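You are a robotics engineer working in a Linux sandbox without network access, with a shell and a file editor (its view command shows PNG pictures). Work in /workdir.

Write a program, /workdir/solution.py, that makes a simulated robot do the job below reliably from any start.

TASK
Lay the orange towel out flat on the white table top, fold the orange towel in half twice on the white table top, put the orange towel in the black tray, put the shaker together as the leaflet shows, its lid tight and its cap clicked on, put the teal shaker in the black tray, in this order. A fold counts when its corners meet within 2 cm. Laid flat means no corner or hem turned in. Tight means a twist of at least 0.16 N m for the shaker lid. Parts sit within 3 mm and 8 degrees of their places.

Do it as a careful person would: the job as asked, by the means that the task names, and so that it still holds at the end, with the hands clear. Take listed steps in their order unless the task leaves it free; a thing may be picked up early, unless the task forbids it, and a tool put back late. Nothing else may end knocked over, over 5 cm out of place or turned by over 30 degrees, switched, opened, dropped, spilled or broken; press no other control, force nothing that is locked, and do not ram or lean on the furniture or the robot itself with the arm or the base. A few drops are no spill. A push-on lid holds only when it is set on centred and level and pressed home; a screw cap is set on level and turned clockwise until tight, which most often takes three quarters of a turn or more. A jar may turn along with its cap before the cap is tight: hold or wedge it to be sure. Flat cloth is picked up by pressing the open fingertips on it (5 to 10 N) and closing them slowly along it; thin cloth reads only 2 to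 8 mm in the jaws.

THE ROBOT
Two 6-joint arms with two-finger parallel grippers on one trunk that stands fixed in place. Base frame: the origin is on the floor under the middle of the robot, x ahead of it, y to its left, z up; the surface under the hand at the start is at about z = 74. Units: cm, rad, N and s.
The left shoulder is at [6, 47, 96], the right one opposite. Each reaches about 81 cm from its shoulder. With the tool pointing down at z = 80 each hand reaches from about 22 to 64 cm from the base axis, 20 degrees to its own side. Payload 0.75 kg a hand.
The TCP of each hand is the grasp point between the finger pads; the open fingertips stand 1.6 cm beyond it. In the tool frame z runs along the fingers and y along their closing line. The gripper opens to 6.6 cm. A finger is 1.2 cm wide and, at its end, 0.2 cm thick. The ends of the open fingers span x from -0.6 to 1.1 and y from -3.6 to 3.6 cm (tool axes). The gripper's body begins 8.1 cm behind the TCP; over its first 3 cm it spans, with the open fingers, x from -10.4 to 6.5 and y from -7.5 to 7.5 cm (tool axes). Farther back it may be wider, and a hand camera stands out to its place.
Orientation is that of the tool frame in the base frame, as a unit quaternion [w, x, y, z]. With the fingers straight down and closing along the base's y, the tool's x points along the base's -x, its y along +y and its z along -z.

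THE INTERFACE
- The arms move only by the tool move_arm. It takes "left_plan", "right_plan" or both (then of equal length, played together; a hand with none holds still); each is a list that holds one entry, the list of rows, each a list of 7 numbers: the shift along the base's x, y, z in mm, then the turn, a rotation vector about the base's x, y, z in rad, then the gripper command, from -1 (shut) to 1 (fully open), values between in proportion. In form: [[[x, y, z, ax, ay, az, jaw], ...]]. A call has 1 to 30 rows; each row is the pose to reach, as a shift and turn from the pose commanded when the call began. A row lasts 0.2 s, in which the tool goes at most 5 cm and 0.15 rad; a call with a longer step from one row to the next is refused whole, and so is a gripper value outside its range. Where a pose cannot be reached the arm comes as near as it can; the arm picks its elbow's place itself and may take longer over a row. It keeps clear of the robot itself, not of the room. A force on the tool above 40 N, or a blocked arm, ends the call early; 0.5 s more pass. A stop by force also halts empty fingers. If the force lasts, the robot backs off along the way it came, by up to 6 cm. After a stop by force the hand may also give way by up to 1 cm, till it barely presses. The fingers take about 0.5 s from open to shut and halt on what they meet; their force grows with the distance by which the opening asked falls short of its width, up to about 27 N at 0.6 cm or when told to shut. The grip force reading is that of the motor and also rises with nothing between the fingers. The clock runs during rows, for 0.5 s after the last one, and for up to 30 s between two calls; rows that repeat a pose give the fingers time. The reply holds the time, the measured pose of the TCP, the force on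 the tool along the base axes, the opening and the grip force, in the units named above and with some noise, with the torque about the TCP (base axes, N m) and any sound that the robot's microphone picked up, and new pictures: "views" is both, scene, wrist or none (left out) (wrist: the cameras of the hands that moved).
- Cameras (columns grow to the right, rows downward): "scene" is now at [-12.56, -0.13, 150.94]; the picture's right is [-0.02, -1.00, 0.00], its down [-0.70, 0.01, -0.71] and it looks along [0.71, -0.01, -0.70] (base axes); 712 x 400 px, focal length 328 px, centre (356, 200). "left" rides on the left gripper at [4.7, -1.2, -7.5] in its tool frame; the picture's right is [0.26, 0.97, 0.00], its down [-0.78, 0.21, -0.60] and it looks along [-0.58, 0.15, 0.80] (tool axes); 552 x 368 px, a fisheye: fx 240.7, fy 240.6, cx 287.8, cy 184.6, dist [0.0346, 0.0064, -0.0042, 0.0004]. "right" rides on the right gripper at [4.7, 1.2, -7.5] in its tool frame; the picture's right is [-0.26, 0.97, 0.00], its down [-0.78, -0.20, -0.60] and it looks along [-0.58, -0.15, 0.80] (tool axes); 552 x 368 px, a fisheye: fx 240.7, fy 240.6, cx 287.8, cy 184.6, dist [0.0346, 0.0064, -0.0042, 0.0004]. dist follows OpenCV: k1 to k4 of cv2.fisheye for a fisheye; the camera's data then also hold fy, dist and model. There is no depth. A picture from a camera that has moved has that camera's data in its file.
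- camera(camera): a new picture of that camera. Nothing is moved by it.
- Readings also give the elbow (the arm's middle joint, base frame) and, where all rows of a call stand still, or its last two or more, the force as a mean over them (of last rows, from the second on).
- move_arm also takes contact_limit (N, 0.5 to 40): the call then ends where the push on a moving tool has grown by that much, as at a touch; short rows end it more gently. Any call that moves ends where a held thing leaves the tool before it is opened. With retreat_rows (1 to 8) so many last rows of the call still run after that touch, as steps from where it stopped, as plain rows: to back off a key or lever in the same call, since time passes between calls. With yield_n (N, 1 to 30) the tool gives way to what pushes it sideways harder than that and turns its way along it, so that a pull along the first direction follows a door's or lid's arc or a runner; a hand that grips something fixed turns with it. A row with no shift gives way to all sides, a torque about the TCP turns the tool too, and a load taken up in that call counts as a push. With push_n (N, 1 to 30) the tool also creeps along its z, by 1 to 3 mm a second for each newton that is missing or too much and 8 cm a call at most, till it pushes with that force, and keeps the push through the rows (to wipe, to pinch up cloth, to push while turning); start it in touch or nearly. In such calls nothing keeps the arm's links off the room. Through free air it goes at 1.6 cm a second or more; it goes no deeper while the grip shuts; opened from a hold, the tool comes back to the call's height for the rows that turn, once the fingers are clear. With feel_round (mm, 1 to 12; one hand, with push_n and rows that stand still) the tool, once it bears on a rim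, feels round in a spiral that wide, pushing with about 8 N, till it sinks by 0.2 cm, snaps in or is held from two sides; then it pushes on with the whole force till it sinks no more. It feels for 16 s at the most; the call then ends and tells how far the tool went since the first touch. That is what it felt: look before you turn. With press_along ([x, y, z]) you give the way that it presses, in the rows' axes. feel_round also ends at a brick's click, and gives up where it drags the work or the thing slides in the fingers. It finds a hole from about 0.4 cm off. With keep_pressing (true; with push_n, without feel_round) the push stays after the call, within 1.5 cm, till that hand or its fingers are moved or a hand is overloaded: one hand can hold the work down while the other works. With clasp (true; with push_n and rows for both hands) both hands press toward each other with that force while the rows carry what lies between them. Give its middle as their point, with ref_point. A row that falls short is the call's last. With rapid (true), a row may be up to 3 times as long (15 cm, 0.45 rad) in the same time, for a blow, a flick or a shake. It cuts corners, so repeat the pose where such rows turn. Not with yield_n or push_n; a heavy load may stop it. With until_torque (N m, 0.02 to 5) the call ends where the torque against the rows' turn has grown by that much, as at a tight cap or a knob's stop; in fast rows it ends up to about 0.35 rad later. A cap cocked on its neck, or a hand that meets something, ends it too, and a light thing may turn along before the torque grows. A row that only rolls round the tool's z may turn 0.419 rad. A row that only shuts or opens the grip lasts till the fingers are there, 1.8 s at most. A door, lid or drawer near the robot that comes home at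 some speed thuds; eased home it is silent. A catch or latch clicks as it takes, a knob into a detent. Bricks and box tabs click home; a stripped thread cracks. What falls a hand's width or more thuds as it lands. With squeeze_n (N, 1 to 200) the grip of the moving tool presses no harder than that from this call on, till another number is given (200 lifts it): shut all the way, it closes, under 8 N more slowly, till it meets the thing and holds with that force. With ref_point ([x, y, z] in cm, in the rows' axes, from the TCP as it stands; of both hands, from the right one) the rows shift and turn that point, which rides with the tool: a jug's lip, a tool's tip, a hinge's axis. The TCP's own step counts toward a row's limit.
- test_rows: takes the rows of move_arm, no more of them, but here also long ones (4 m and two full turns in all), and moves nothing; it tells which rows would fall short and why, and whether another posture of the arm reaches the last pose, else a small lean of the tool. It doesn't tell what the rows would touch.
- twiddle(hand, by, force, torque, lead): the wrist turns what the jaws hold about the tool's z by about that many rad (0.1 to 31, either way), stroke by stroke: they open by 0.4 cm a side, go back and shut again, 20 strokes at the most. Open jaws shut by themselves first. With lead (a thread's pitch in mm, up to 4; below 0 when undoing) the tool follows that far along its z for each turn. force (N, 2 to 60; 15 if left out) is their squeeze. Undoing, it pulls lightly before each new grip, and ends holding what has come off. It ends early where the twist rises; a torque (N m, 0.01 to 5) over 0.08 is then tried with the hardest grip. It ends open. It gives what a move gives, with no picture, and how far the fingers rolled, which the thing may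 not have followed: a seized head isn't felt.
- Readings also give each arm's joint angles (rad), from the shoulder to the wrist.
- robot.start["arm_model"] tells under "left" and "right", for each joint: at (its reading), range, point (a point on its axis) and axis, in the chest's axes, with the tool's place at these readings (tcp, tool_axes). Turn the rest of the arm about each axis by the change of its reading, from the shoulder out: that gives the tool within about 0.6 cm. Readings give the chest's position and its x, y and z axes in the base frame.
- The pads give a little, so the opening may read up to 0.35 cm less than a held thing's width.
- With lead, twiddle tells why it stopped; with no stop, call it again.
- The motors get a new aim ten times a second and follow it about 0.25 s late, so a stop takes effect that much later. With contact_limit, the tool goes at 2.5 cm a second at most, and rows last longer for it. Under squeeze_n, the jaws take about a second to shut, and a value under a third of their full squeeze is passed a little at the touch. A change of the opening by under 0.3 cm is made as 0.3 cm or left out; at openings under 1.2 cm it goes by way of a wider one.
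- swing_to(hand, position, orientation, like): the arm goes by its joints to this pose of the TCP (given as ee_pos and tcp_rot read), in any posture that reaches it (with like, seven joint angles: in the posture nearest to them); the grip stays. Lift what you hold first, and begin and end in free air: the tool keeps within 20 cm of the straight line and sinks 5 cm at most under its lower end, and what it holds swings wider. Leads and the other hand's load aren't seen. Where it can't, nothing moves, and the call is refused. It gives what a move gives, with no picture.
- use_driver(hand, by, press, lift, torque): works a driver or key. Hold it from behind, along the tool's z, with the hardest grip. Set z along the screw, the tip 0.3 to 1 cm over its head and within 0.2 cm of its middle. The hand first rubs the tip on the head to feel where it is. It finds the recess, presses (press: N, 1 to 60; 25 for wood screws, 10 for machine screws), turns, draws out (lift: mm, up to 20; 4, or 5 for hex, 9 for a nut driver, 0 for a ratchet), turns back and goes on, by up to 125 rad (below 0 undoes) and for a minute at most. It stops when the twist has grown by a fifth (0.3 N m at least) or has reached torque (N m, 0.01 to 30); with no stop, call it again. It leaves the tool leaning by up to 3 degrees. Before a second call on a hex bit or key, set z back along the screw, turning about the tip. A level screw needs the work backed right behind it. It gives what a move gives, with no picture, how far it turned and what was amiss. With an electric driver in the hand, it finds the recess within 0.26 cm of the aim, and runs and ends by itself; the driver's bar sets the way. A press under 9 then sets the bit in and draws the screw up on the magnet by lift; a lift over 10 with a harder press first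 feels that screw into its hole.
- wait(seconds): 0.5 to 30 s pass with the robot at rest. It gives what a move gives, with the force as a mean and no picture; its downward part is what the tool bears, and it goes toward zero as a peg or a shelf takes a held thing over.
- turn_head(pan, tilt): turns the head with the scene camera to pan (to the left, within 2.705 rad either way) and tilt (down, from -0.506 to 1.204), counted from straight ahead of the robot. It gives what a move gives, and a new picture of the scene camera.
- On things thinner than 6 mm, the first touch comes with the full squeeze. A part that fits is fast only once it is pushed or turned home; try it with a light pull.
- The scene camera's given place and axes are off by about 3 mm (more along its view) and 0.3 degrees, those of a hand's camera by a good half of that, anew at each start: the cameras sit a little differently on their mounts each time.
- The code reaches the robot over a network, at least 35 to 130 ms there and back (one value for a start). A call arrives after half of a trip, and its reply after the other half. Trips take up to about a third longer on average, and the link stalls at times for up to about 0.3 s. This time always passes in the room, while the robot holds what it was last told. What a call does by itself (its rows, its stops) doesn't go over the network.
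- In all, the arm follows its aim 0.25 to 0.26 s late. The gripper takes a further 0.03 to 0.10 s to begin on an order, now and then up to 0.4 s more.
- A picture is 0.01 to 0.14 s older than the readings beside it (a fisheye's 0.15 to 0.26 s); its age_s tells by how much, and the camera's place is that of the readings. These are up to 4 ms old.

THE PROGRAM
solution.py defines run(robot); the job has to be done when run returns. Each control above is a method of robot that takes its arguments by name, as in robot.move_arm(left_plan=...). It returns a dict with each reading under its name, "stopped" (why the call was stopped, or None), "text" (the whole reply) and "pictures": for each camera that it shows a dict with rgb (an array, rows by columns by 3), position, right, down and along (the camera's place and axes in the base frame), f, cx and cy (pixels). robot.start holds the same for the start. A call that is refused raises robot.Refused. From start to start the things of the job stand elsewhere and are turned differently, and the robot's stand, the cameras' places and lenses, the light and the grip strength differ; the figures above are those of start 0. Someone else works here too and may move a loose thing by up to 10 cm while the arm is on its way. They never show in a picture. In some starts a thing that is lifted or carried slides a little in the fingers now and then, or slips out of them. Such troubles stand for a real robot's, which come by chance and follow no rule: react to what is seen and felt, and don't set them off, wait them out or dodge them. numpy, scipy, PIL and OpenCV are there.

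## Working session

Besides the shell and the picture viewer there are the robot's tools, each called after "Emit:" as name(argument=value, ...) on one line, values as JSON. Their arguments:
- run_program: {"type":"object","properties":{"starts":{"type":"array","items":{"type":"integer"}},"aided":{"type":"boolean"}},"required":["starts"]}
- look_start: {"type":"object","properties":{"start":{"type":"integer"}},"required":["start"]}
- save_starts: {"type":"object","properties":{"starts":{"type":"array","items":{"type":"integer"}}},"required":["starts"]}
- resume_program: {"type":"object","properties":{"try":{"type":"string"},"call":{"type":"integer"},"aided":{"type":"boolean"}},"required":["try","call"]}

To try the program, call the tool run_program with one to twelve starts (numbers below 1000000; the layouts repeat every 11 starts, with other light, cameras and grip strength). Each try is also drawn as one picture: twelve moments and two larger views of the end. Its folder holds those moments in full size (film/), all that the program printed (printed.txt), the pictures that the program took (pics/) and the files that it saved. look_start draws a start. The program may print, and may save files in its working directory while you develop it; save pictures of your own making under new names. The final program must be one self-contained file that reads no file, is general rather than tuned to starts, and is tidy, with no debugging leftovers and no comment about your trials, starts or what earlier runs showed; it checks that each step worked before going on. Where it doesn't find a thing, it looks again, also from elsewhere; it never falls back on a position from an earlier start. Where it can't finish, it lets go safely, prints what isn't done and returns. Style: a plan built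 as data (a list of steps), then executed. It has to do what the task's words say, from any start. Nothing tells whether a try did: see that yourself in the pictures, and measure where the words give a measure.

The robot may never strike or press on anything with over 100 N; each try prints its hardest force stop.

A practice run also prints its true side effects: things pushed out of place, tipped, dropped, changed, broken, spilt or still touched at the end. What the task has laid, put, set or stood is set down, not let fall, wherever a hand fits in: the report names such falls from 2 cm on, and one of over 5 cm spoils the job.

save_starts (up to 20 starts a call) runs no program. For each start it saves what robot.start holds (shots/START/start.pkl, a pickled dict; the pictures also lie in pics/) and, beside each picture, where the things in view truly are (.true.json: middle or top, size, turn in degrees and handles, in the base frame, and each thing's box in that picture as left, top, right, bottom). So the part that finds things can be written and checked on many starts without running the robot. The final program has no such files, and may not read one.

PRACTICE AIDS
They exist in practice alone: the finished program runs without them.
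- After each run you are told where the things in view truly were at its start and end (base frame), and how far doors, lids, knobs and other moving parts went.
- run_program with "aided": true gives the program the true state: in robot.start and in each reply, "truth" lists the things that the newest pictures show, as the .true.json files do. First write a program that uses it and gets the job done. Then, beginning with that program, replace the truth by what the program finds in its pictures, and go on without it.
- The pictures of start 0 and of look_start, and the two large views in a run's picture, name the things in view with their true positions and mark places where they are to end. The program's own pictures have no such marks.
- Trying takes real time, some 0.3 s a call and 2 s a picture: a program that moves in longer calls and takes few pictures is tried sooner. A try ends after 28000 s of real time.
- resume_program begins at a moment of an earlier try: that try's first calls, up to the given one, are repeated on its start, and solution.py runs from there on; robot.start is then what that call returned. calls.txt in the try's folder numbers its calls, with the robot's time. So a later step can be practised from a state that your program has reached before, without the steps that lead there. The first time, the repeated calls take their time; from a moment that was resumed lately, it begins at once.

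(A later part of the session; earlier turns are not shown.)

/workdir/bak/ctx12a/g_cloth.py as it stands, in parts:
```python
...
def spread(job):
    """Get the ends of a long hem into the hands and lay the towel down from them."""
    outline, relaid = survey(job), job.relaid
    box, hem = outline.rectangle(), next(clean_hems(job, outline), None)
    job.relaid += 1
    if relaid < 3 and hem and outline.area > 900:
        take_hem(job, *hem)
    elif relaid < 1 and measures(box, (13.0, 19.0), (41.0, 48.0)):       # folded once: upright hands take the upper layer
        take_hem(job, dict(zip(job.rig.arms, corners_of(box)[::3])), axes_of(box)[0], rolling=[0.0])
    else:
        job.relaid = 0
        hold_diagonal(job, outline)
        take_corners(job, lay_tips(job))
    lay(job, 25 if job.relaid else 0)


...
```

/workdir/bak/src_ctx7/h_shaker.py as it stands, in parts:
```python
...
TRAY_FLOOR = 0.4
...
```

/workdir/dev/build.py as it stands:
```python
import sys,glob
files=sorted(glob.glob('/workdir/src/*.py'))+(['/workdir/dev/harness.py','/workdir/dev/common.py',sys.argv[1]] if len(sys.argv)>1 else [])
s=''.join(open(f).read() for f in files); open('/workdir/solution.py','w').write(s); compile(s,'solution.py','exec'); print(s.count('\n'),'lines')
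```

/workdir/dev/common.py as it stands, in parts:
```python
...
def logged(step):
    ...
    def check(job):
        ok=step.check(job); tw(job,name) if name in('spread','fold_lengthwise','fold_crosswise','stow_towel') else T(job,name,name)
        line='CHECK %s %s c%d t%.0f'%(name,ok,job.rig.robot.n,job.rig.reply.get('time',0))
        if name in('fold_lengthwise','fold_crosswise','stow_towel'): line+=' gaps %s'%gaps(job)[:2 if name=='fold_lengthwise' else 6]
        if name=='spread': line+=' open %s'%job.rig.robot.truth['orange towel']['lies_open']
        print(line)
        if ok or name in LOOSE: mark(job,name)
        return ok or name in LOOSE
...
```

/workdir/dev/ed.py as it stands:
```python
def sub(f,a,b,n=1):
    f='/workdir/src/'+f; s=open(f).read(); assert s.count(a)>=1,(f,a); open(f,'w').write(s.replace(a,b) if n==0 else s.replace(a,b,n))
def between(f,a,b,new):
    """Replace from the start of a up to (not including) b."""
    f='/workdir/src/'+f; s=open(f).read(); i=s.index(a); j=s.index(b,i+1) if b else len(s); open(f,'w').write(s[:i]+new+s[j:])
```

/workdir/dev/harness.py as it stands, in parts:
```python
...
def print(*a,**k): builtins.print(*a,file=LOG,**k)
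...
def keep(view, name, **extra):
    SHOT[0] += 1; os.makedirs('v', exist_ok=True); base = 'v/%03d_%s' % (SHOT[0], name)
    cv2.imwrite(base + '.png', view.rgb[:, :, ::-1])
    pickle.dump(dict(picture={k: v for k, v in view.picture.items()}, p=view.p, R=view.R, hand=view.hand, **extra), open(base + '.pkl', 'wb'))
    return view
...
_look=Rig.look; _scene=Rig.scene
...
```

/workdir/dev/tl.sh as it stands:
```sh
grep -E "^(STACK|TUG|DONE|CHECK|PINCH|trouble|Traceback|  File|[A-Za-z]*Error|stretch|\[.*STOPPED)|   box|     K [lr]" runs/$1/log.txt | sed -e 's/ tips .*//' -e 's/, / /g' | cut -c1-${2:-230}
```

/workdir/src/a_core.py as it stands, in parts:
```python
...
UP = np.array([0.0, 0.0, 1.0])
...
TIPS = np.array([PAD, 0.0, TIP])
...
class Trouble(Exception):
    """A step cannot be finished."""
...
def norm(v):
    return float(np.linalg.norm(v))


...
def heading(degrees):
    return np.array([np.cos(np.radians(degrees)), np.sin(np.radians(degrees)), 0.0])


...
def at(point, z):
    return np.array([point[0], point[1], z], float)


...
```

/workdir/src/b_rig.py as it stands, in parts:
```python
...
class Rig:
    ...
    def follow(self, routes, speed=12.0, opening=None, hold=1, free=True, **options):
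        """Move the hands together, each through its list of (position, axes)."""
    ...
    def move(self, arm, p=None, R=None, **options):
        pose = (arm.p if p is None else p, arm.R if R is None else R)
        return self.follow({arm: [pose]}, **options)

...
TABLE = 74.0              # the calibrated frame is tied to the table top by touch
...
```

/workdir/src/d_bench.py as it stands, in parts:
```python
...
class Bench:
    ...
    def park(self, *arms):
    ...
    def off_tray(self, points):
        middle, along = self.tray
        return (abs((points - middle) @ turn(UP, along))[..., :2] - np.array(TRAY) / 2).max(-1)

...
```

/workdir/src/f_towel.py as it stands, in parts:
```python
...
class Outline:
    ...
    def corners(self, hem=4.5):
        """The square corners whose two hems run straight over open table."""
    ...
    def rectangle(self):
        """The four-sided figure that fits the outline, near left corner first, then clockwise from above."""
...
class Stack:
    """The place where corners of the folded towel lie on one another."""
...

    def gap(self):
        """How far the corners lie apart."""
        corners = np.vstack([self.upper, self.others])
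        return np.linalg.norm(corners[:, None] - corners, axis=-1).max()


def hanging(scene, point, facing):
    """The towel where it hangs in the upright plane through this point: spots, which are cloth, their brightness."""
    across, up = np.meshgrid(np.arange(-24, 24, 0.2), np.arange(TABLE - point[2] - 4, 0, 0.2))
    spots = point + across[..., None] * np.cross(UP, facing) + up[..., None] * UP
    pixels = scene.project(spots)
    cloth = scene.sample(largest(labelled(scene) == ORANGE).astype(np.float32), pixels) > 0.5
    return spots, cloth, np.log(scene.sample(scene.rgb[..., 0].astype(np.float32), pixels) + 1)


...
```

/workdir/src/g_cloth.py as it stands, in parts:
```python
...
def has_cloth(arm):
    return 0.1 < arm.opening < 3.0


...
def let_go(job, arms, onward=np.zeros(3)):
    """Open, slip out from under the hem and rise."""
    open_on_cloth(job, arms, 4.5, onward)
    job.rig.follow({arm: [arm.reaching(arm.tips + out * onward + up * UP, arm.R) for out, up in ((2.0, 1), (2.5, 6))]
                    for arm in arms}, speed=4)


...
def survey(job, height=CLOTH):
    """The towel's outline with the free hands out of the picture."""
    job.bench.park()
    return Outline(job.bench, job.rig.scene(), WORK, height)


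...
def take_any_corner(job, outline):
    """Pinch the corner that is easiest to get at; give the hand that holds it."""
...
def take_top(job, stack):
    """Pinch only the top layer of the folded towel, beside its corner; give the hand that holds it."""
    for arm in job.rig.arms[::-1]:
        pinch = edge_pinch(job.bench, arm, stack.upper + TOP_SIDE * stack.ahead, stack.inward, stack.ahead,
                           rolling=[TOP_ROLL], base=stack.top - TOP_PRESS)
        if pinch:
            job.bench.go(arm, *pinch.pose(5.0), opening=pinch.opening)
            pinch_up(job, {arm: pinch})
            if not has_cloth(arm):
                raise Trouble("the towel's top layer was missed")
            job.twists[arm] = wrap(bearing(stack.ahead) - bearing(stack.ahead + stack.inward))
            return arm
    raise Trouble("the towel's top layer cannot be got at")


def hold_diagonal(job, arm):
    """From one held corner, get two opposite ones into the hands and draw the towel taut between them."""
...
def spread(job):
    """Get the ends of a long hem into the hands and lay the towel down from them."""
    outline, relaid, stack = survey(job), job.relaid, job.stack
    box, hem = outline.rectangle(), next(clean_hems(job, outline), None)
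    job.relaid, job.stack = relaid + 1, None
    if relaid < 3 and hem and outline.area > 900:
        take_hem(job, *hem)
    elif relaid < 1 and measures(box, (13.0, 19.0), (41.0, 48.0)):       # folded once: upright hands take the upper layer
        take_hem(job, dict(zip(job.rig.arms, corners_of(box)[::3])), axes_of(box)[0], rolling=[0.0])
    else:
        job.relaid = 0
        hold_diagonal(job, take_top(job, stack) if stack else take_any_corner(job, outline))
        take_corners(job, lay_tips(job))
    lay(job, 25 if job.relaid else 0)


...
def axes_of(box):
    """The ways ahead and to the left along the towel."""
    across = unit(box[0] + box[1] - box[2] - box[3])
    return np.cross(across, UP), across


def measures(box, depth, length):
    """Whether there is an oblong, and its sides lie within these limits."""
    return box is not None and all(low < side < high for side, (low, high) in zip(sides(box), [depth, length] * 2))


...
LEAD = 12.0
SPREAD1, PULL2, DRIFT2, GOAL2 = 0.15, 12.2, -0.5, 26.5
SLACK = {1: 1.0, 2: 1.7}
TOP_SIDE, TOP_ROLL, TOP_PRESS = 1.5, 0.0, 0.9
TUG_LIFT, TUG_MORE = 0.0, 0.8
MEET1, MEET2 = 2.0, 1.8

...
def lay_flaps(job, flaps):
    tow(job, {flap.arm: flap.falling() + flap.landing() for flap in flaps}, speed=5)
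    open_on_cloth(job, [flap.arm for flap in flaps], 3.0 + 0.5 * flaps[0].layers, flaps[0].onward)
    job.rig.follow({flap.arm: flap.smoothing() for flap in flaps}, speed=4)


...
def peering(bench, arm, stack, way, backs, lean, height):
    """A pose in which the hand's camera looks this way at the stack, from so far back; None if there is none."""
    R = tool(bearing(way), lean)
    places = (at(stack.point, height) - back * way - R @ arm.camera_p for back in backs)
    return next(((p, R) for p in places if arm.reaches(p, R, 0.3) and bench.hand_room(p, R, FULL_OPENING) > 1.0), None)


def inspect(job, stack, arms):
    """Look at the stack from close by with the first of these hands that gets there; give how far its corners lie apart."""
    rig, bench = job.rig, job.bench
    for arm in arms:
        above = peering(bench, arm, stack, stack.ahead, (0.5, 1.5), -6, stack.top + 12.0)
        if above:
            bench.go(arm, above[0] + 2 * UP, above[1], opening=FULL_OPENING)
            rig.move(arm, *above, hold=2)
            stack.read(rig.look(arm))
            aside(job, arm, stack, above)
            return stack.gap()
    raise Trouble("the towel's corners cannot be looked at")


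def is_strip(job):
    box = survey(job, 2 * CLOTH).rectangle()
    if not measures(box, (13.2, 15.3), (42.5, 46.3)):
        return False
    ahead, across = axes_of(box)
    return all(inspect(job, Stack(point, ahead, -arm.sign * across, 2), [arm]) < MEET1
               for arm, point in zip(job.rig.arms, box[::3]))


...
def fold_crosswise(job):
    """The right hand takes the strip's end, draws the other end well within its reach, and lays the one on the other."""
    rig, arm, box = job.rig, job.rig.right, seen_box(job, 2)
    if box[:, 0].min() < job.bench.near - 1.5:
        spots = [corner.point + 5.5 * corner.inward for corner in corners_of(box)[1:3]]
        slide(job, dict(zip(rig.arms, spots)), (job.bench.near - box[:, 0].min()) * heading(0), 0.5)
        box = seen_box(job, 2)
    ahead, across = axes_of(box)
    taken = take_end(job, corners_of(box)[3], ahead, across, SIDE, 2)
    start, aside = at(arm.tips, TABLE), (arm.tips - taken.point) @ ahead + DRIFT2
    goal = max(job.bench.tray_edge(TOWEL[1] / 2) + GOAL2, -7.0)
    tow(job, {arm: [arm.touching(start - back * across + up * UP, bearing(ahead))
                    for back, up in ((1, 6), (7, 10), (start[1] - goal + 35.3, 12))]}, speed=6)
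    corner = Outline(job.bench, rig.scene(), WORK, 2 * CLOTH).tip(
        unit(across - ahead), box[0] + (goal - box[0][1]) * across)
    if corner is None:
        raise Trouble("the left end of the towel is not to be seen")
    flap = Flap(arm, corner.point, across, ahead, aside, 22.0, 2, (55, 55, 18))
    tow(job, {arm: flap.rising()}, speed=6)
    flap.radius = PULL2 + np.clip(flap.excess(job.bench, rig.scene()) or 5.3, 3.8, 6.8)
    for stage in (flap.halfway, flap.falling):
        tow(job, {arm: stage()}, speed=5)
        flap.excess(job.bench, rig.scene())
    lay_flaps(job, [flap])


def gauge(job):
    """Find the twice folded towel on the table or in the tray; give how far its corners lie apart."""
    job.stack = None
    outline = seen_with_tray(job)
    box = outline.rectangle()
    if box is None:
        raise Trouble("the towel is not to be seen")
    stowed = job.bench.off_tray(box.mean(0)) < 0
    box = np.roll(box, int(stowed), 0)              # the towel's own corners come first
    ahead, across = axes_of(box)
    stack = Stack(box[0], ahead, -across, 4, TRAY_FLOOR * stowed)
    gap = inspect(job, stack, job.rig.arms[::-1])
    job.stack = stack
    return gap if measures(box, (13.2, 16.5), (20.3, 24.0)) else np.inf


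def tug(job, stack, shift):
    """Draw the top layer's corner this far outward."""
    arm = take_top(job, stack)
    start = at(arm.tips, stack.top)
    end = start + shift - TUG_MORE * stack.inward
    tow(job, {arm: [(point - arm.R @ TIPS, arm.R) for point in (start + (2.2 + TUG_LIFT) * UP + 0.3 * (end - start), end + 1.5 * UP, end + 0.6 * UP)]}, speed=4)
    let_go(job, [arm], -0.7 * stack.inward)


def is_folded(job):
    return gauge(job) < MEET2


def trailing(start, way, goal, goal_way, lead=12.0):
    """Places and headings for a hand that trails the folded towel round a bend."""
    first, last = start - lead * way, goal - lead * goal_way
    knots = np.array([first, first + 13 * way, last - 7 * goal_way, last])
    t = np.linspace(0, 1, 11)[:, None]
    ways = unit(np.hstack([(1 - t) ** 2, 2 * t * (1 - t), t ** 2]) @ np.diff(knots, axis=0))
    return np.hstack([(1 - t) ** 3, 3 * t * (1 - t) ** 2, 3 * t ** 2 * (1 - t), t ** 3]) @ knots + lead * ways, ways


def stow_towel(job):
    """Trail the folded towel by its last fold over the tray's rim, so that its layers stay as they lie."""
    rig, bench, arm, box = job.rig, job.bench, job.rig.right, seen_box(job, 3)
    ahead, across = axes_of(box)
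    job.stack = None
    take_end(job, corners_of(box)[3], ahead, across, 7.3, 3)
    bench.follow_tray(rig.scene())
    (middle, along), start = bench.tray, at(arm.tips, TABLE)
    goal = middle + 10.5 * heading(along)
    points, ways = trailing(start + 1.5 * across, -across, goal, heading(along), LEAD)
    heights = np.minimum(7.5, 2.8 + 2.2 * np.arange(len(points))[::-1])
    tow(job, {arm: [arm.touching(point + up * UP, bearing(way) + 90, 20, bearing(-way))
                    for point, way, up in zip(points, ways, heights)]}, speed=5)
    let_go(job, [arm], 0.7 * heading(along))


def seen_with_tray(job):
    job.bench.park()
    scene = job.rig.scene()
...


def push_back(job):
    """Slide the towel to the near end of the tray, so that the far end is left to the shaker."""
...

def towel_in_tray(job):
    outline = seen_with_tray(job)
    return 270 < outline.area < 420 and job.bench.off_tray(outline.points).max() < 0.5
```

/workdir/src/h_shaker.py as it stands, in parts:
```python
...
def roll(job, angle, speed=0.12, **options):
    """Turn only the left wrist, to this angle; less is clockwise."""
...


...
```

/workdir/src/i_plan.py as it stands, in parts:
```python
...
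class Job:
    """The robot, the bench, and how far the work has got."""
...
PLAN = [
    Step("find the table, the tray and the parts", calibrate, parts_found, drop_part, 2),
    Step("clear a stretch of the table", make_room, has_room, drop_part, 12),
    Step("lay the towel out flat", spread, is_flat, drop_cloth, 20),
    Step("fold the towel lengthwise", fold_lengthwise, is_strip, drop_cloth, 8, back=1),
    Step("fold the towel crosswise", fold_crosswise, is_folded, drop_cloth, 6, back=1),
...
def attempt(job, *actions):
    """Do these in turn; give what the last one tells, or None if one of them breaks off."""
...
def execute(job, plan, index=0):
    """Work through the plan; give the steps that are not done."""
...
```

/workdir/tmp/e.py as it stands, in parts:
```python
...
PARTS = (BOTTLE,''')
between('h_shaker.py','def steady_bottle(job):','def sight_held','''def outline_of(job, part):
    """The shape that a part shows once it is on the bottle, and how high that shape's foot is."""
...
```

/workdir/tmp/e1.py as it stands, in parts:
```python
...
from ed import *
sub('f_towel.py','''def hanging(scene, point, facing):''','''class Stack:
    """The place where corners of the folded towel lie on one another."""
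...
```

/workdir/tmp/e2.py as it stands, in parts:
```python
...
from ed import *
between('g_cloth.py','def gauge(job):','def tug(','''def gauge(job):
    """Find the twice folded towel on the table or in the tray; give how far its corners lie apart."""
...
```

```bash
cd /workdir; cat > tmp/e3.py <<'EOF'
import sys; sys.path.insert(0,'dev')
from ed import *
between('g_cloth.py','def gauge(job):','def trailing(','''def gauge(job):
    """Find the twice folded towel on the table or in the tray, and look at its corners from close by."""
    job.stack = None
    box = seen_with_tray(job).rectangle()
    if not measures(box, (13.0, 18.5), (19.5, 26.0)):
        raise Trouble("the towel does not lie folded in four")
    stowed = job.bench.off_tray(box.mean(0)) < 0
    box = np.roll(box, int(stowed), 0)              # the towel's own corners come first
    ahead, across = axes_of(box)
    job.stack = inspect(job, Stack(box[0], ahead, -across, 4, TRAY_FLOOR * stowed), job.rig.arms[::-1])
    return job.stack


def tug(job, stack):
    """Draw the top layer's corner out onto the others."""
    arm = take_top(job, stack)
    if has_cloth(arm):
        beside = np.clip(1.5 * (stack.corners().mean(0) - stack.upper) @ stack.ahead + 0.2, -1.5, 1.5)
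        shift = beside * stack.ahead - (stack.shortfall() + TUG_MORE) * stack.inward
        start = at(arm.tips, stack.top) - arm.R @ TIPS
        job.rig.follow({arm: [(start + share * shift + up * UP, arm.R) for share, up in ((0.3, 2.2), (1, 1.5), (1, 0.6))]},
                       speed=4)
    let_go(job, [arm], -0.7 * stack.inward)


def square_up(job):
    """The outer layer of a fold takes the longer way round, so it may end short; then it is drawn out."""
    stack = gauge(job)
    for _ in range(3):
        if stack.gap() < 1.5 or not 0.8 < stack.shortfall() < 3.4:
            break
        tug(job, stack)
        stack = gauge(job)


def is_folded(job):
    stack = job.stack or gauge(job)
    return stack.floor == TABLE and stack.gap() < MEET2


''')
sub('g_cloth.py','''            if not has_cloth(arm):
                raise Trouble("the towel's top layer was missed")
''','')
sub('g_cloth.py','''    lay_flaps(job, [flap])
''','''    lay_flaps(job, [flap])
    square_up(job)
''')
sub('g_cloth.py','''    let_go(job, [arm], 0.7 * heading(along))
''','''    let_go(job, [arm], 0.7 * heading(along))
    push_back(job)
    square_up(job)
''')
between('g_cloth.py','def towel_in_tray(job):',None,'''def towel_in_tray(job):
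    outline, stack = seen_with_tray(job), job.stack
    return (270 < outline.area < 430 and job.bench.off_tray(outline.points).max() < 0.5
            and stack is not None and stack.gap() < MEET2)
''')
sub('g_cloth.py','''gets there; give how far its corners lie apart."""''','''gets there."""''')
sub('g_cloth.py','''            aside(job, arm, stack, above)
            return stack.gap()
''','''            return stack
''')
sub('g_cloth.py','''[arm]) < MEET1''','''[arm]).gap() < MEET1''')
sub('g_cloth.py','''TUG_LIFT, TUG_MORE = 0.0, 0.8
MEET1, MEET2 = 2.0, 1.8''','''TUG_MORE = 0.3
MEET1, MEET2 = 1.95, 1.8''')
sub('g_cloth.py','12.2, -0.5','11.9, -0.5')
between('f_towel.py','    def gap(self):','def hanging(','''    def corners(self):
        return np.vstack([self.upper, self.others])

    def gap(self):
        """How far the corners lie apart."""
        return np.linalg.norm(self.corners()[:, None] - self.corners(), axis=-1).max()

    def shortfall(self):
        """How far the top layer ends before the longest one."""
        return ((self.upper - self.corners()) @ self.inward).max()


''')
sub('h_shaker.py','<0.45','<0.45') if 0 else None
EOF
python3 tmp/e3.py; grep -n "0\.45" src/h_shaker.py
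cat > dev/tugx.py <<'EOF'
def rel(job,stack):
    t=job.rig.robot.truth['orange towel']; c=np.array(t['own_corners'])
    if stack.layers==2: c=c[np.argsort(np.linalg.norm((c-stack.point)[:,:2],axis=1))[:2]]; return c[np.argsort(c[:,2])]
    return c[job.order]
def own(stack,P): return ((np.atleast_2d(P)-stack.point)@np.array([stack.ahead,-stack.inward]).T).round(1).tolist()
def aside(job,arm,stack,above):
    rig=job.rig; _scene(rig); t=rig.robot.truth['orange towel']; c=rel(job,stack)
    tag='st%d'%stack.layers; info=dict(truth=t,corners=c,stack=(stack.point,stack.ahead,stack.inward,stack.layers,stack.floor-TABLE))
    keep(job.lastview,tag+'_a',**info)
    print('STACK',stack.layers,'floor %.1f'%(stack.floor-TABLE),arm.side[0],'c%d'%rig.robot.n,'gap %.2f true %.2f'%(stack.gap(),max(norm((a-b)[:2]) for a in c for b in c)),'upper',own(stack,stack.upper),'others',own(stack,stack.others) if len(stack.others) else [],'TRUE',own(stack,c),'z',(c[:,2]-stack.floor).round(1).tolist())
    if job.tugged: job.tugged=False; return
    low=TABLE+(11.0 if stack.floor==TABLE else 13.5)
    for name,way in (('b',stack.ahead),('c',stack.inward))[(stack.layers==2):]:
        pose=peering(job.bench,arm,stack,way,(10,9,8,7,6),0,low)
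        if pose is None: continue
        rig.follow({arm:[(at(pose[0],above[0][2]+1.0),pose[1]),pose]},hold=2)
        keep(_look(rig,arm),tag+'_'+name,**info)
        rig.move(arm,at(pose[0],above[0][2]+1.0))
JOB=[None]
_read=Stack.read
def read(s,v): JOB[0].lastview=v; _read(s,v)
Stack.read=read
_inspect=inspect
def inspect(job,stack,arms):
    JOB[0]=job; r=_inspect(job,stack,arms); arm=min(arms,key=lambda a:norm(a.p-stack.point)); aside(job,arm,stack,arm.pose()); return r
_tug=tug
def tug(job,s): print('TUG short %.1f'%s.shortfall()); job.tugged=True; _tug(job,s)
def corners_now(job): _scene(job.rig); return np.array(job.rig.robot.truth['orange towel']['own_corners'])
_fl=fold_lengthwise
def fold_lengthwise(job):
    job.bench.park(); c=corners_now(job); left=np.argsort(-c[:,1]); l,r=left[:2],left[2:]; job.tugged=False
    job.order=[l[np.argmin(c[l,0])],l[np.argmax(c[l,0])],r[np.argmax(c[r,0])],r[np.argmin(c[r,0])]]; _fl(job)
PLAN[3]=PLAN[3]._replace(do=fold_lengthwise)
def timed(step,limit):
    late=lambda job: job.rig.reply.get('time',0)>limit
    def do(job):
        job.skip=late(job)
        if not job.skip: step.do(job)
    return step._replace(do=do,check=lambda job: job.skip or step.check(job))
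def whole(job,limit):
    L=[logged(s) for s in PLAN]
    for i,more in ((2,0),(3,100),(4,200),(5,300)): L[i]=timed(L[i],limit+more)
    print('LEFT',[s.name for s in execute(job,L)]); attempt(job,clear_hands)
EOF
cat > dev/x19m.py <<'EOF'
def main(robot):
    whole(Job(robot),1150)
EOF
cat dev/tugx.py dev/x19m.py > dev/x19.py; python3 dev/build.py dev/x19.py; python3 -c "import solution"; sed -n '/^def take_top/,/^def hold_diagonal/p;/^def stow_towel/,/^def seen_with/p' src/g_cloth.py; cat src/h_shaker.py
```

```text
359:        there = norm(seen - seat) < 0.45 and shape.match(view, seen)[0] > (0.62 if shape is COLLAR else 0.5)
2804 lines
def take_top(job, stack):
    """Pinch only the top layer of the folded towel, beside its corner; give the hand that holds it."""
    for arm in job.rig.arms[::-1]:
        pinch = edge_pinch(job.bench, arm, stack.upper + TOP_SIDE * stack.ahead, stack.inward, stack.ahead,
                           rolling=[TOP_ROLL], base=stack.top - TOP_PRESS)
        if pinch:
            job.bench.go(arm, *pinch.pose(5.0), opening=pinch.opening)
            pinch_up(job, {arm: pinch})
            job.twists[arm] = wrap(bearing(stack.ahead) - bearing(stack.ahead + stack.inward))
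            return arm
    raise Trouble("the towel's top layer cannot be got at")


def hold_diagonal(job, arm):
def stow_towel(job):
    """Trail the folded towel by its last fold over the tray's rim, so that its layers stay as they lie."""
    rig, bench, arm, box = job.rig, job.bench, job.rig.right, seen_box(job, 3)
    ahead, across = axes_of(box)
    job.stack = None
    take_end(job, corners_of(box)[3], ahead, across, 7.3, 3)
    bench.follow_tray(rig.scene())
    (middle, along), start = bench.tray, at(arm.tips, TABLE)
    goal = middle + 10.5 * heading(along)
    points, ways = trailing(start + 1.5 * across, -across, goal, heading(along), LEAD)
    heights = np.minimum(7.5, 2.8 + 2.2 * np.arange(len(points))[::-1])
    tow(job, {arm: [arm.touching(point + up * UP, bearing(way) + 90, 20, bearing(-way))
                    for point, way, up in zip(points, ways, heights)]}, speed=5)
    let_go(job, [arm], 0.7 * heading(along))
    push_back(job)
    square_up(job)


def seen_with_tray(job):


# ---------------------------------------------------------------- building the shaker

# part: how high its foot is over the table where it meets the bottle, and where it sits
SEATS = {BALL: (15.0, 14.3), RING: (15.0, 12.75), STRAINER: (15.0, 14.2), LID: (15.1, 14.35), CAP: (18.35, 17.25)}
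HOPS = [(0.0, 0)] * 2 + [(0.15, way) for way in (0, 180, 90, 270)] + [(0.3, way) for way in (45, 225, 135, 315)]
THREAD = (0.7, 9.4)       # the lid goes down by so many cm, in so many rad
TIGHT = 0.175             # N m
WAIST, CHEST = 7.0, 10.0  # how high the bottle is held while it is built, and while it is carried


def site(bench):
    """Where the shaker is built: the left hand reaches it from above, the right one from the side."""
    return zone_point(bench, 7.0, 8.0, 0.0)


def print_bearing(view, foot):
    """The bearing at which the bottle's column of figures stands."""
    bearings, heights = bearing(view.p - foot) + np.arange(-66, 67), np.arange(2.05, 12.5, 0.1)
    wall = foot + BOTTLE.radius * np.array([heading(b) for b in bearings]) + heights[:, None, None] * UP
    red = view.sample(view.rgb[..., 0].astype(np.float32), view.project(wall))
    figures = np.cos(2 * np.pi * (heights - 3.1) / 2.09) @ (red - ndimage.gaussian_filter1d(red, 10, axis=0))
    return float(bearings[np.argmax(ndimage.gaussian_filter1d(figures, 13, mode="constant"))])


def stand_bottle(job):
    """Stand the bottle at the site, its figures turned to where the right hand will come from."""
    bench, spot = job.bench, site(job.bench)
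    make_room(job, PARTS[1:])
    for _ in range(3):
        bench.park()
        scene, wanted = job.rig.scene(), 0.0
        if BOTTLE in bench.places and bench.spot_again(BOTTLE, scene) is not None:
            wanted = wrap(job.rig.right.outward(spot) + 170 - print_bearing(scene, bench.places[BOTTLE]))
            if at_site(job) and abs(wanted) < 35:
                return
        pick(job, BOTTLE)
        R = turned_for(job, spot, wanted)
        if R is None:
            raise Trouble("the bottle cannot be stood where the shaker is to be built")
        put_down(job, spot, R)


def at_site(job):
    return BOTTLE in job.bench.places and norm(job.bench.places[BOTTLE] - site(job.bench)) < 3


def side_pose(arm, foot, height, back=0.0):
    """The hand lying nearly level, round the bottle's body or so far short of it."""
    outward = arm.outward(foot)
    R = tool(outward, 80 - 1.7 * np.clip(height - WAIST, 0, 3))
    return foot + height * UP - PAD * R[:, 0] - back * heading(outward), R


def hold_bottle(job):
    """Take the standing bottle from the side with the right hand, and press it onto the table."""
    rig, bench, arm = job.rig, job.bench, job.rig.right
    for _ in range(4):
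        find_bottle(job)
        foot = bench.places[BOTTLE]
        if arm.q[4] > 0:
            bench.go(arm, side_pose(arm, foot, 23, 11)[0], tool(arm.outward(foot), 35), opening=FULL_OPENING)
            rig.swing(arm, *side_pose(arm, foot, 23, 11))
        for back in (8, 8, 4):
            rig.settle(arm, *side_pose(arm, foot, WAIST, back), within=0.15)
            view = rig.look(arm)
            before, foot = foot, bench.spot_again(BOTTLE, view)
            print('   right sees', foot, foot is not None and BOTTLE.match(view, foot))
            if foot is None or back == 4 and norm(foot - before) > 1.0:
                break
            if back == 8:
                job.eye = print_bearing(view, foot) + 78.5
        else:
            rig.settle(arm, *side_pose(arm, foot, WAIST), within=0.15, speed=4)
            if clasp_bottle(job):
                rig.steer(arm, arm.bearing_down(6.0), 4)
                return
        release_bottle(job)
        bench.park(arm)
    raise Trouble("the right hand does not get hold of the bottle")


def find_bottle(job):
    bench = job.bench
    if BOTTLE not in bench.places or LID not in job.fitted and bench.spot_again(BOTTLE, job.rig.scene()) is None:
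        if not bench.find_parts(bench.look_around(), [BOTTLE]):
            raise Trouble("the bottle is not to be found")


def clasp_bottle(job):
    job.rig.grip([job.rig.right], 0.0, rows=5, squeeze_n=200)
    return has_bottle(job)


def has_bottle(job):
    return job.rig.right.holding and abs(job.rig.right.opening - 2 * BOTTLE.radius) < 0.4


def open_round_bottle(job):
    rig, arm = job.rig, job.rig.right
    rig.steer(arm, arm.bearing_down(0.0), 3)
    rig.grip([arm], FULL_OPENING, rows=6)


def release_bottle(job):
    arm = job.rig.right
    open_round_bottle(job)
    job.rig.move(arm, arm.p - 7 * heading(arm.outward(arm.p)), speed=5)


def bottle_foot(job):
    """The table point under the mouth of the held bottle."""
    return at(job.rig.right.p + job.rig.right.R @ job.mouth, TABLE)


def seat_of(job, part):
    """How high the part's foot is once it is on."""
    sunk = THREAD[0] * min(job.screwed / THREAD[1], 1.0) if part is LID else 0.0
    return 0.0 if part is BOTTLE else SEATS[part][1] - sunk


def look_from_above(job, height=BOTTLE.height):
    """The left hand's view of the bottle's top, from where it brings the parts."""
    arm, foot = job.rig.left, job.bench.places[BOTTLE]
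    R = tool(arm.outward(foot))
    job.bench.go(arm, foot + (height + 2.5) * UP - R @ TIPS, R, opening=FULL_OPENING)
    return job.rig.look(arm)


def look_inside(job):
    """How bright the bottle's floor is, seen straight down its mouth, against the table."""
    arm, foot = job.rig.left, bottle_foot(job)
    R = tool(arm.outward(foot) + 80)
    job.bench.go(arm, foot + 27.5 * UP - R @ (arm.camera_p - [0.8, 0, 0]), R)
    view = job.rig.look(arm)
    green = view.rgb[..., 1].astype(np.float32)
    floor = foot + 2 * UP + np.linspace(0.3, 1.8, 8)[:, None, None] * Part.CIRCLE
    return float(view.sample(green, view.project(floor)).mean() / np.median(green[labelled(view) == WHITE]))


def outline_of(job, part):
    """The shape that a part shows once it is on the bottle, and how high that shape's foot is."""
    return (COLLAR, SEATS[RING][1]) if part is STRAINER else (part, seat_of(job, part))


def find_mouth(job):
    """Have the left hand's camera find the top of the held bottle; tell how far that has shifted in the grip."""
    bench, right = job.bench, job.rig.right
    top = next(part for part in (LID, STRAINER, BOTTLE) if part in job.fitted + [BOTTLE])
    shape, foot = outline_of(job, top)
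    view = look_from_above(job, seat_of(job, top) + top.height)
    seen = shape.fit(view, bench.places[BOTTLE] + foot * UP, reach=0.8, fine=0.01)[0]
    print('   top', top.name, seen, shape.match(view, seen))
    if shape.match(view, seen)[0] < 0.6:
        return np.inf
    bench.places[BOTTLE] = at(seen, TABLE)
    before, job.mouth = job.mouth, right.R.T @ (at(seen, TABLE + BOTTLE.height) - right.p)
    return 0.0 if before is None else norm(job.mouth - before)


def steady_bottle(job):
    """Have the right hand hold the bottle upright, and know where its top is."""
    bench = job.bench
    if has_bottle(job) and job.mouth is not None:
        if job.fitted[-1:] == [STRAINER] or find_mouth(job) < 0.55:       # the strainer hides the mouth
            return
    if has_bottle(job):
        bench.park()
        release_bottle(job)
    make_room(job, [part for part in job.loose() if part is not BOTTLE])
    bench.park()
    hold_bottle(job)
    job.mouth = None
    if find_mouth(job) > 0:
        raise Trouble("the bottle's top is not to be made out")


def sight_held(job, adopt=True):
    """Find how the part sits between the fingers: the view, its foot, and by how much it has tipped."""
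    arm, (part, foot, axes) = job.rig.left, job.held
    view, (p, R) = job.rig.look(arm), arm.pose()
    shifts = np.c_[R.T, np.zeros((3, 3))]
    tipping = np.r_[-np.cross(0.3 * R[:, 1], part.tips * UP), 0.3 * R[:, 1]]
    plain = part.fit(view, p + R @ foot, R @ axes, shifts[:2], reach=0.7, fine=0.01)
    slid = part.fit(view, *plain, shifts if part is BALL else np.vstack([shifts, tipping]), reach=1.0, fine=0.01)
    tipped = np.degrees(norm(logm(slid[1] @ plain[1].T)))
    print('   in hand', part.name, foot, R.T @ (plain[0] - p), R.T @ (slid[0] - p), 'tipped %.1f' % tipped,
          np.array([part.match(view, *plain), part.match(view, *slid)]).ravel())
    best = slid if part.match(view, *slid)[0] > part.match(view, *plain)[0] + 0.04 else plain
    if adopt:
        if part.match(view, *best)[0] < (0.4 if part is BALL else 0.55):
            raise Trouble(f"the {part.name} does not sit well in the fingers")
        job.held = (part, R.T @ (best[0] - p), R.T @ best[1])
    return view, best[0], tipped


def level(job, R):
    """This tool, tipped so that the held part stands upright."""
    return expm(np.cross(R @ job.held[2][:, 2], UP)) @ R


def bring(job, part):
    """Fetch a part and hold it up beside the bottle's mouth; give the tool's axes for putting it on."""
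    rig, bench, arm = job.rig, job.bench, job.rig.left
    pick(job, part)
    outward = arm.outward(bottle_foot(job))
    beside = bottle_foot(job) + 12.5 * heading(outward + 90)
    R = turn(UP, outward - bearing(-arm.R[:, 0])) @ arm.R
    carry(job, beside + 1.5 * UP - R @ job.held[1], R)
    view, foot, _ = sight_held(job)
    if part is RING:
        swing = wrap(job.eye - ring_eye(view, foot))
        R = turn(UP, np.clip(swing, -165, 165)) @ R
    carry(job, beside + (SEATS[part][0] + 2.5) * UP - R @ job.held[1], R)
    sight_held(job)
    return R


def set_on(job, R):
    """Lower the held part onto its seat, trying again a hair to each side if it stops short."""
    rig, arm, part = job.rig, job.rig.left, job.held[0]
    entry, seat = SEATS[part]

    def pose(height):
        axes = level(job, R)
        if part is BALL:          # the fingertips stay out of the mouth, where they could not open
            height = max(height, BOTTLE.height + 0.35 + TIP - job.held[1][2])
        return bottle_foot(job) + height * UP + hop - axes @ job.held[1], axes

    def lower(heights, lag):
        for height in heights:
            rig.creep(arm, *pose(height))
            if not holds(arm, part):
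                raise Trouble(f"the {part.name} slipped from the fingers")
            print('     miss %.2f' % height, arm.p - pose(height)[0])
            if arm.p[2] > pose(height)[0][2] + lag:
                return False
        return True

    for distance, way in HOPS:
        hop = distance * heading(way)
        for _ in range(3):
            rig.move(arm, *pose(entry + 2.6), speed=6)
            lower(entry + np.array([2.0, 1.5, 1.0, 0.55]), 1.0)
            if norm((arm.p - pose(entry)[0])[:2]) < 0.1:
                break
        entered = lower(entry + np.array([0.15, -0.25, -0.6]), 0.4)
        T(job, 'entry', part.name)
        if entered and part is RING:
            entered = sight_held(job, adopt=False)[2] < 7.0
        if entered:
            lower(np.linspace(entry - 0.6, seat - (0.0 if part is BALL else 0.35), 2 + int(2 * (entry - seat)))[1:], 0.55)
            T(job, 'seat', part.name); print('     short', arm.p[2] - pose(seat)[0][2])
            if arm.p[2] < pose(seat)[0][2] + 0.4:
                return
        rig.move(arm, at(arm.p, pose(entry + 2.6)[0][2]), speed=3)
        sight_held(job)
    raise Trouble(f"the {part.name} does not go on")


def leave(job):
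    """Let go of the part that sits on the bottle."""
    rig, arm, part = job.rig, job.rig.left, job.held[0]
    if part is not BALL:
        rig.steer(arm, arm.bearing_down(2.0), 3)
    rig.grip([arm], gape(part), rows=4)
    job.held = None
    rig.move(arm, at(arm.p, TABLE + SEATS[part][0] + part.height + TIP + 1.0), speed=4)


def roll(job, angle, speed=0.12, **options):
    """Turn only the left wrist, to this angle; less is clockwise."""
    arm = job.rig.left
    return job.rig.steer(arm, np.r_[arm.aim[:5], angle], 1 + int(abs(angle - arm.aim[5]) / speed), **options)


def stroke(job):
    """Turn the gripped lid on; tell the twist that it ends with, over that of its free run."""
    rig, arm = job.rig, job.rig.left
    free = [0.11]
    while arm.q[5] > -2.3:
        before = arm.q[5]
        ran = roll(job, max(before - 0.6, -2.6), 0.05, until_torque=0.25)
        job.screwed += before - arm.q[5]
        twists = [rig.reply["left_moment"][2]]
        if ran and twists[0] < np.mean(free) + 0.1:
            free.append(twists[0])
            continue
        for _ in range(5):
            roll(job, arm.aim[5] - 0.04, 0.02)
            twists.append(rig.reply["left_moment"][2])
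        print('     twists', twists, 'free %.3f' % np.mean(free), 'screwed %.2f' % job.screwed)
        if np.mean(twists[2:]) - np.mean(free) > TIGHT:
            return np.mean(twists[2:]) - np.mean(free)
    return 0.0


def screw_lid(job):
    """Turn the lid clockwise by its spout, stroke by stroke, until it resists."""
    rig, arm = job.rig, job.rig.left
    steady_bottle(job)
    for _ in range(5):
        roll(job, 2.6)
        R = tool(bearing(-arm.R[:, 0]))
        p = grip_pose(LID, bottle_foot(job) + seat_of(job, LID) * UP, R)
        rig.move(arm, p + 1.8 * UP, R, opening=gape(LID))
        if rig.sink(arm, p, R) and rig.grip([arm], 0.0, rows=4) and holds(arm, LID):
            rig.steer(arm, arm.bearing_down(7.0), 3)
            before, job.twist = job.screwed, stroke(job)
            T(job, 'stroke', 'lid', 'ring')
            if job.twist and job.screwed < 0.6 * THREAD[1]:       # it binds too early: it is cocked
                roll(job, 2.6, 0.05)
                job.screwed, job.twist = before, 0.0
        rig.grip([arm], gape(LID), rows=3)
        rig.move(arm, p + 2.5 * UP, R=tool(bearing(-arm.R[:, 0])), speed=5)
        if job.twist:
            break
    roll(job, 0.0)


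def lid_is_tight(job):
    return job.twist > TIGHT and sits(job, LID)


def press_cap(job):
    rig, arm = job.rig, job.rig.left
    for force in (10, 15, 20, 25, 30):
        if "snap" not in rig.heard:
            rig.steer(arm, arm.bearing_down(force), 5); T(job, 'press%d' % force, 'cap')
    if "snap" not in rig.heard:
        raise Trouble("the cap does not click")


def fit(job, part):
    """Put the next part on the bottle."""
    steady_bottle(job)
    if part is BALL and job.empty is None:
        job.empty = look_inside(job)
    R = bring(job, part)
    job.rig.heard = ""
    set_on(job, R)
    if part is CAP:
        press_cap(job)
    leave(job)


def sits(job, part):
    """Whether the left hand's camera shows the part in its place."""
    if part is BALL:
        full = look_inside(job); print('   floor %.3f %.3f' % (job.empty, full))
        there = full > job.empty + 0.01
    else:
        shape, foot = outline_of(job, part)
        seat = bottle_foot(job) + foot * UP
        view = look_from_above(job, max(BOTTLE.height, seat_of(job, part) + part.height))
        seen = shape.fit(view, seat, reach=0.6)[0]
        print('   sits', part.name, seen - seat, np.r_[shape.match(view, seat), shape.match(view, seen)])
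        there = norm(seen - seat) < 0.45 and shape.match(view, seen)[0] > (0.62 if shape is COLLAR else 0.5)
    if there and part not in job.fitted:
        job.fitted.append(part)
    return there


def tray_spot(job):
    """The spot in the far half of the tray that lies clearest of its rim and of the towel."""
    bench, scene = job.bench, job.rig.scene()
    bench.follow_tray(scene)
    grid = Grid.around(bench.tray[0], 22, 0.25)
    towel = grid.seen(scene, labelled(scene) == ORANGE, TABLE + 2.5) > 0.5
    towel = cv2.morphologyEx(towel.astype(np.uint8), cv2.MORPH_OPEN, disc(2))
    room = np.minimum(ndimage.distance_transform_edt(1 - towel) * grid.step, -bench.off_tray(grid.points) - 1.0)
    own = (grid.points - bench.tray[0]) @ turn(UP, bench.tray[1])
    score = np.where(own[..., 0] > 6, np.minimum(room, 5.5) + 0.02 * own[..., 0] - 0.01 * abs(own[..., 1]), -9)
    best = np.unravel_index(np.argmax(score), room.shape)
    print('   tray', bench.tray, 'spot', grid.points[best], room[best])
    return grid.points[best] + TRAY_FLOOR * UP


def stow_shaker(job):
    """Carry the shaker by its body to the free end of the tray."""
    rig, bench, arm = job.rig, job.bench, job.rig.right

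    def carry_along(points):
        going = rig.follow({arm: [side_pose(arm, point, grasp) for point in points]}, speed=7)
        bench.places[BOTTLE] = at(arm.p + PAD * arm.R[:, 0], TABLE)
        if not going or not has_bottle(job):
            raise Trouble("the shaker slipped from the fingers")

    bench.park()
    if not has_bottle(job):
        if BOTTLE in bench.places and bench.off_tray(bench.places[BOTTLE]) < 0:
            return
        hold_bottle(job)
    start = at(arm.p + PAD * arm.R[:, 0], TABLE)
    open_round_bottle(job)
    rig.settle(arm, *side_pose(arm, start, CHEST), speed=3, within=0.15)
    if not clasp_bottle(job):
        raise Trouble("the right hand lost the shaker")
    T(job, 'regrip', 'ring')
    grasp, spot = arm.p[2] - TABLE, tray_spot(job)
    way = np.linspace(start, at(spot, TABLE), 13)
    carry_along(way + np.where(bench.off_tray(way) > 10, 1.5, 5.0)[:, None] * UP)
    T(job, 'over', 'ring')
    middle = bench.tray[0]
    again = tray_spot(job)
    if norm(bench.tray[0] - middle) > 2.5:
        spot = again
        carry_along([at(spot, TABLE + 5.0)])
    carry_along([spot + 1.0 * UP])
    rig.move(arm, *side_pose(arm, spot - 0.7 * UP, grasp), speed=2, free=False)
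    T(job, 'down', 'ring')
    release_bottle(job)


def shaker_in_tray(job):
    bench = job.bench
    bench.park()
    scene = job.rig.scene()
    bench.follow_tray(scene)
    foot = BOTTLE.fit(scene, bench.places[BOTTLE] + TRAY_FLOOR * UP, reach=2.0)[0]
    print('   stands', foot, BOTTLE.match(scene, foot), bench.off_tray(foot))
    match, sight = BOTTLE.match(scene, foot)
    return match > 0.7 and sight > 0.25 and bench.off_tray(foot) < -BOTTLE.radius


def drop_shaker(job):
    """Stand the shaker down if the right hand still holds it, and take that hand away."""
    arm = job.rig.right
    if has_bottle(job):
        foot = at(arm.p + PAD * arm.R[:, 0], TABLE)
        job.rig.move(arm, *side_pose(arm, foot, min(arm.p[2] - TABLE, CHEST - 0.7)), speed=2, free=False)
    if arm.q[4] < 0:
        release_bottle(job)
```

```bash
cd /workdir; cat > tmp/e4.py <<'EOF'
import sys; sys.path.insert(0,'dev')
from ed import *
sub('g_cloth.py','''    outline, relaid, stack = survey(job), job.relaid, job.stack
''','''    outline, relaid = survey(job), job.relaid
''')
sub('g_cloth.py','''    job.relaid, job.stack = relaid + 1, None
''','''    job.relaid += 1
''')
sub('g_cloth.py','''        hold_diagonal(job, take_top(job, stack) if stack else take_any_corner(job, outline))
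''','''        arm = take_top(job, gauge(job)) if job.stack else take_any_corner(job, outline)
        if not has_cloth(arm):
            raise Trouble("the towel's top layer was missed")
        job.stack = None
        hold_diagonal(job, arm)
''')
sub('h_shaker.py','norm(seen - seat) < 0.45','norm(seen - seat) < 0.55')
sub('g_cloth.py','''    job.relaid = 0
    taken = take_hem''','''    job.relaid, job.stack = 0, None
    taken = take_hem''')
EOF
python3 tmp/e4.py; python3 dev/build.py dev/x19.py; python3 -c "import solution"
```

```text
2808 lines
```

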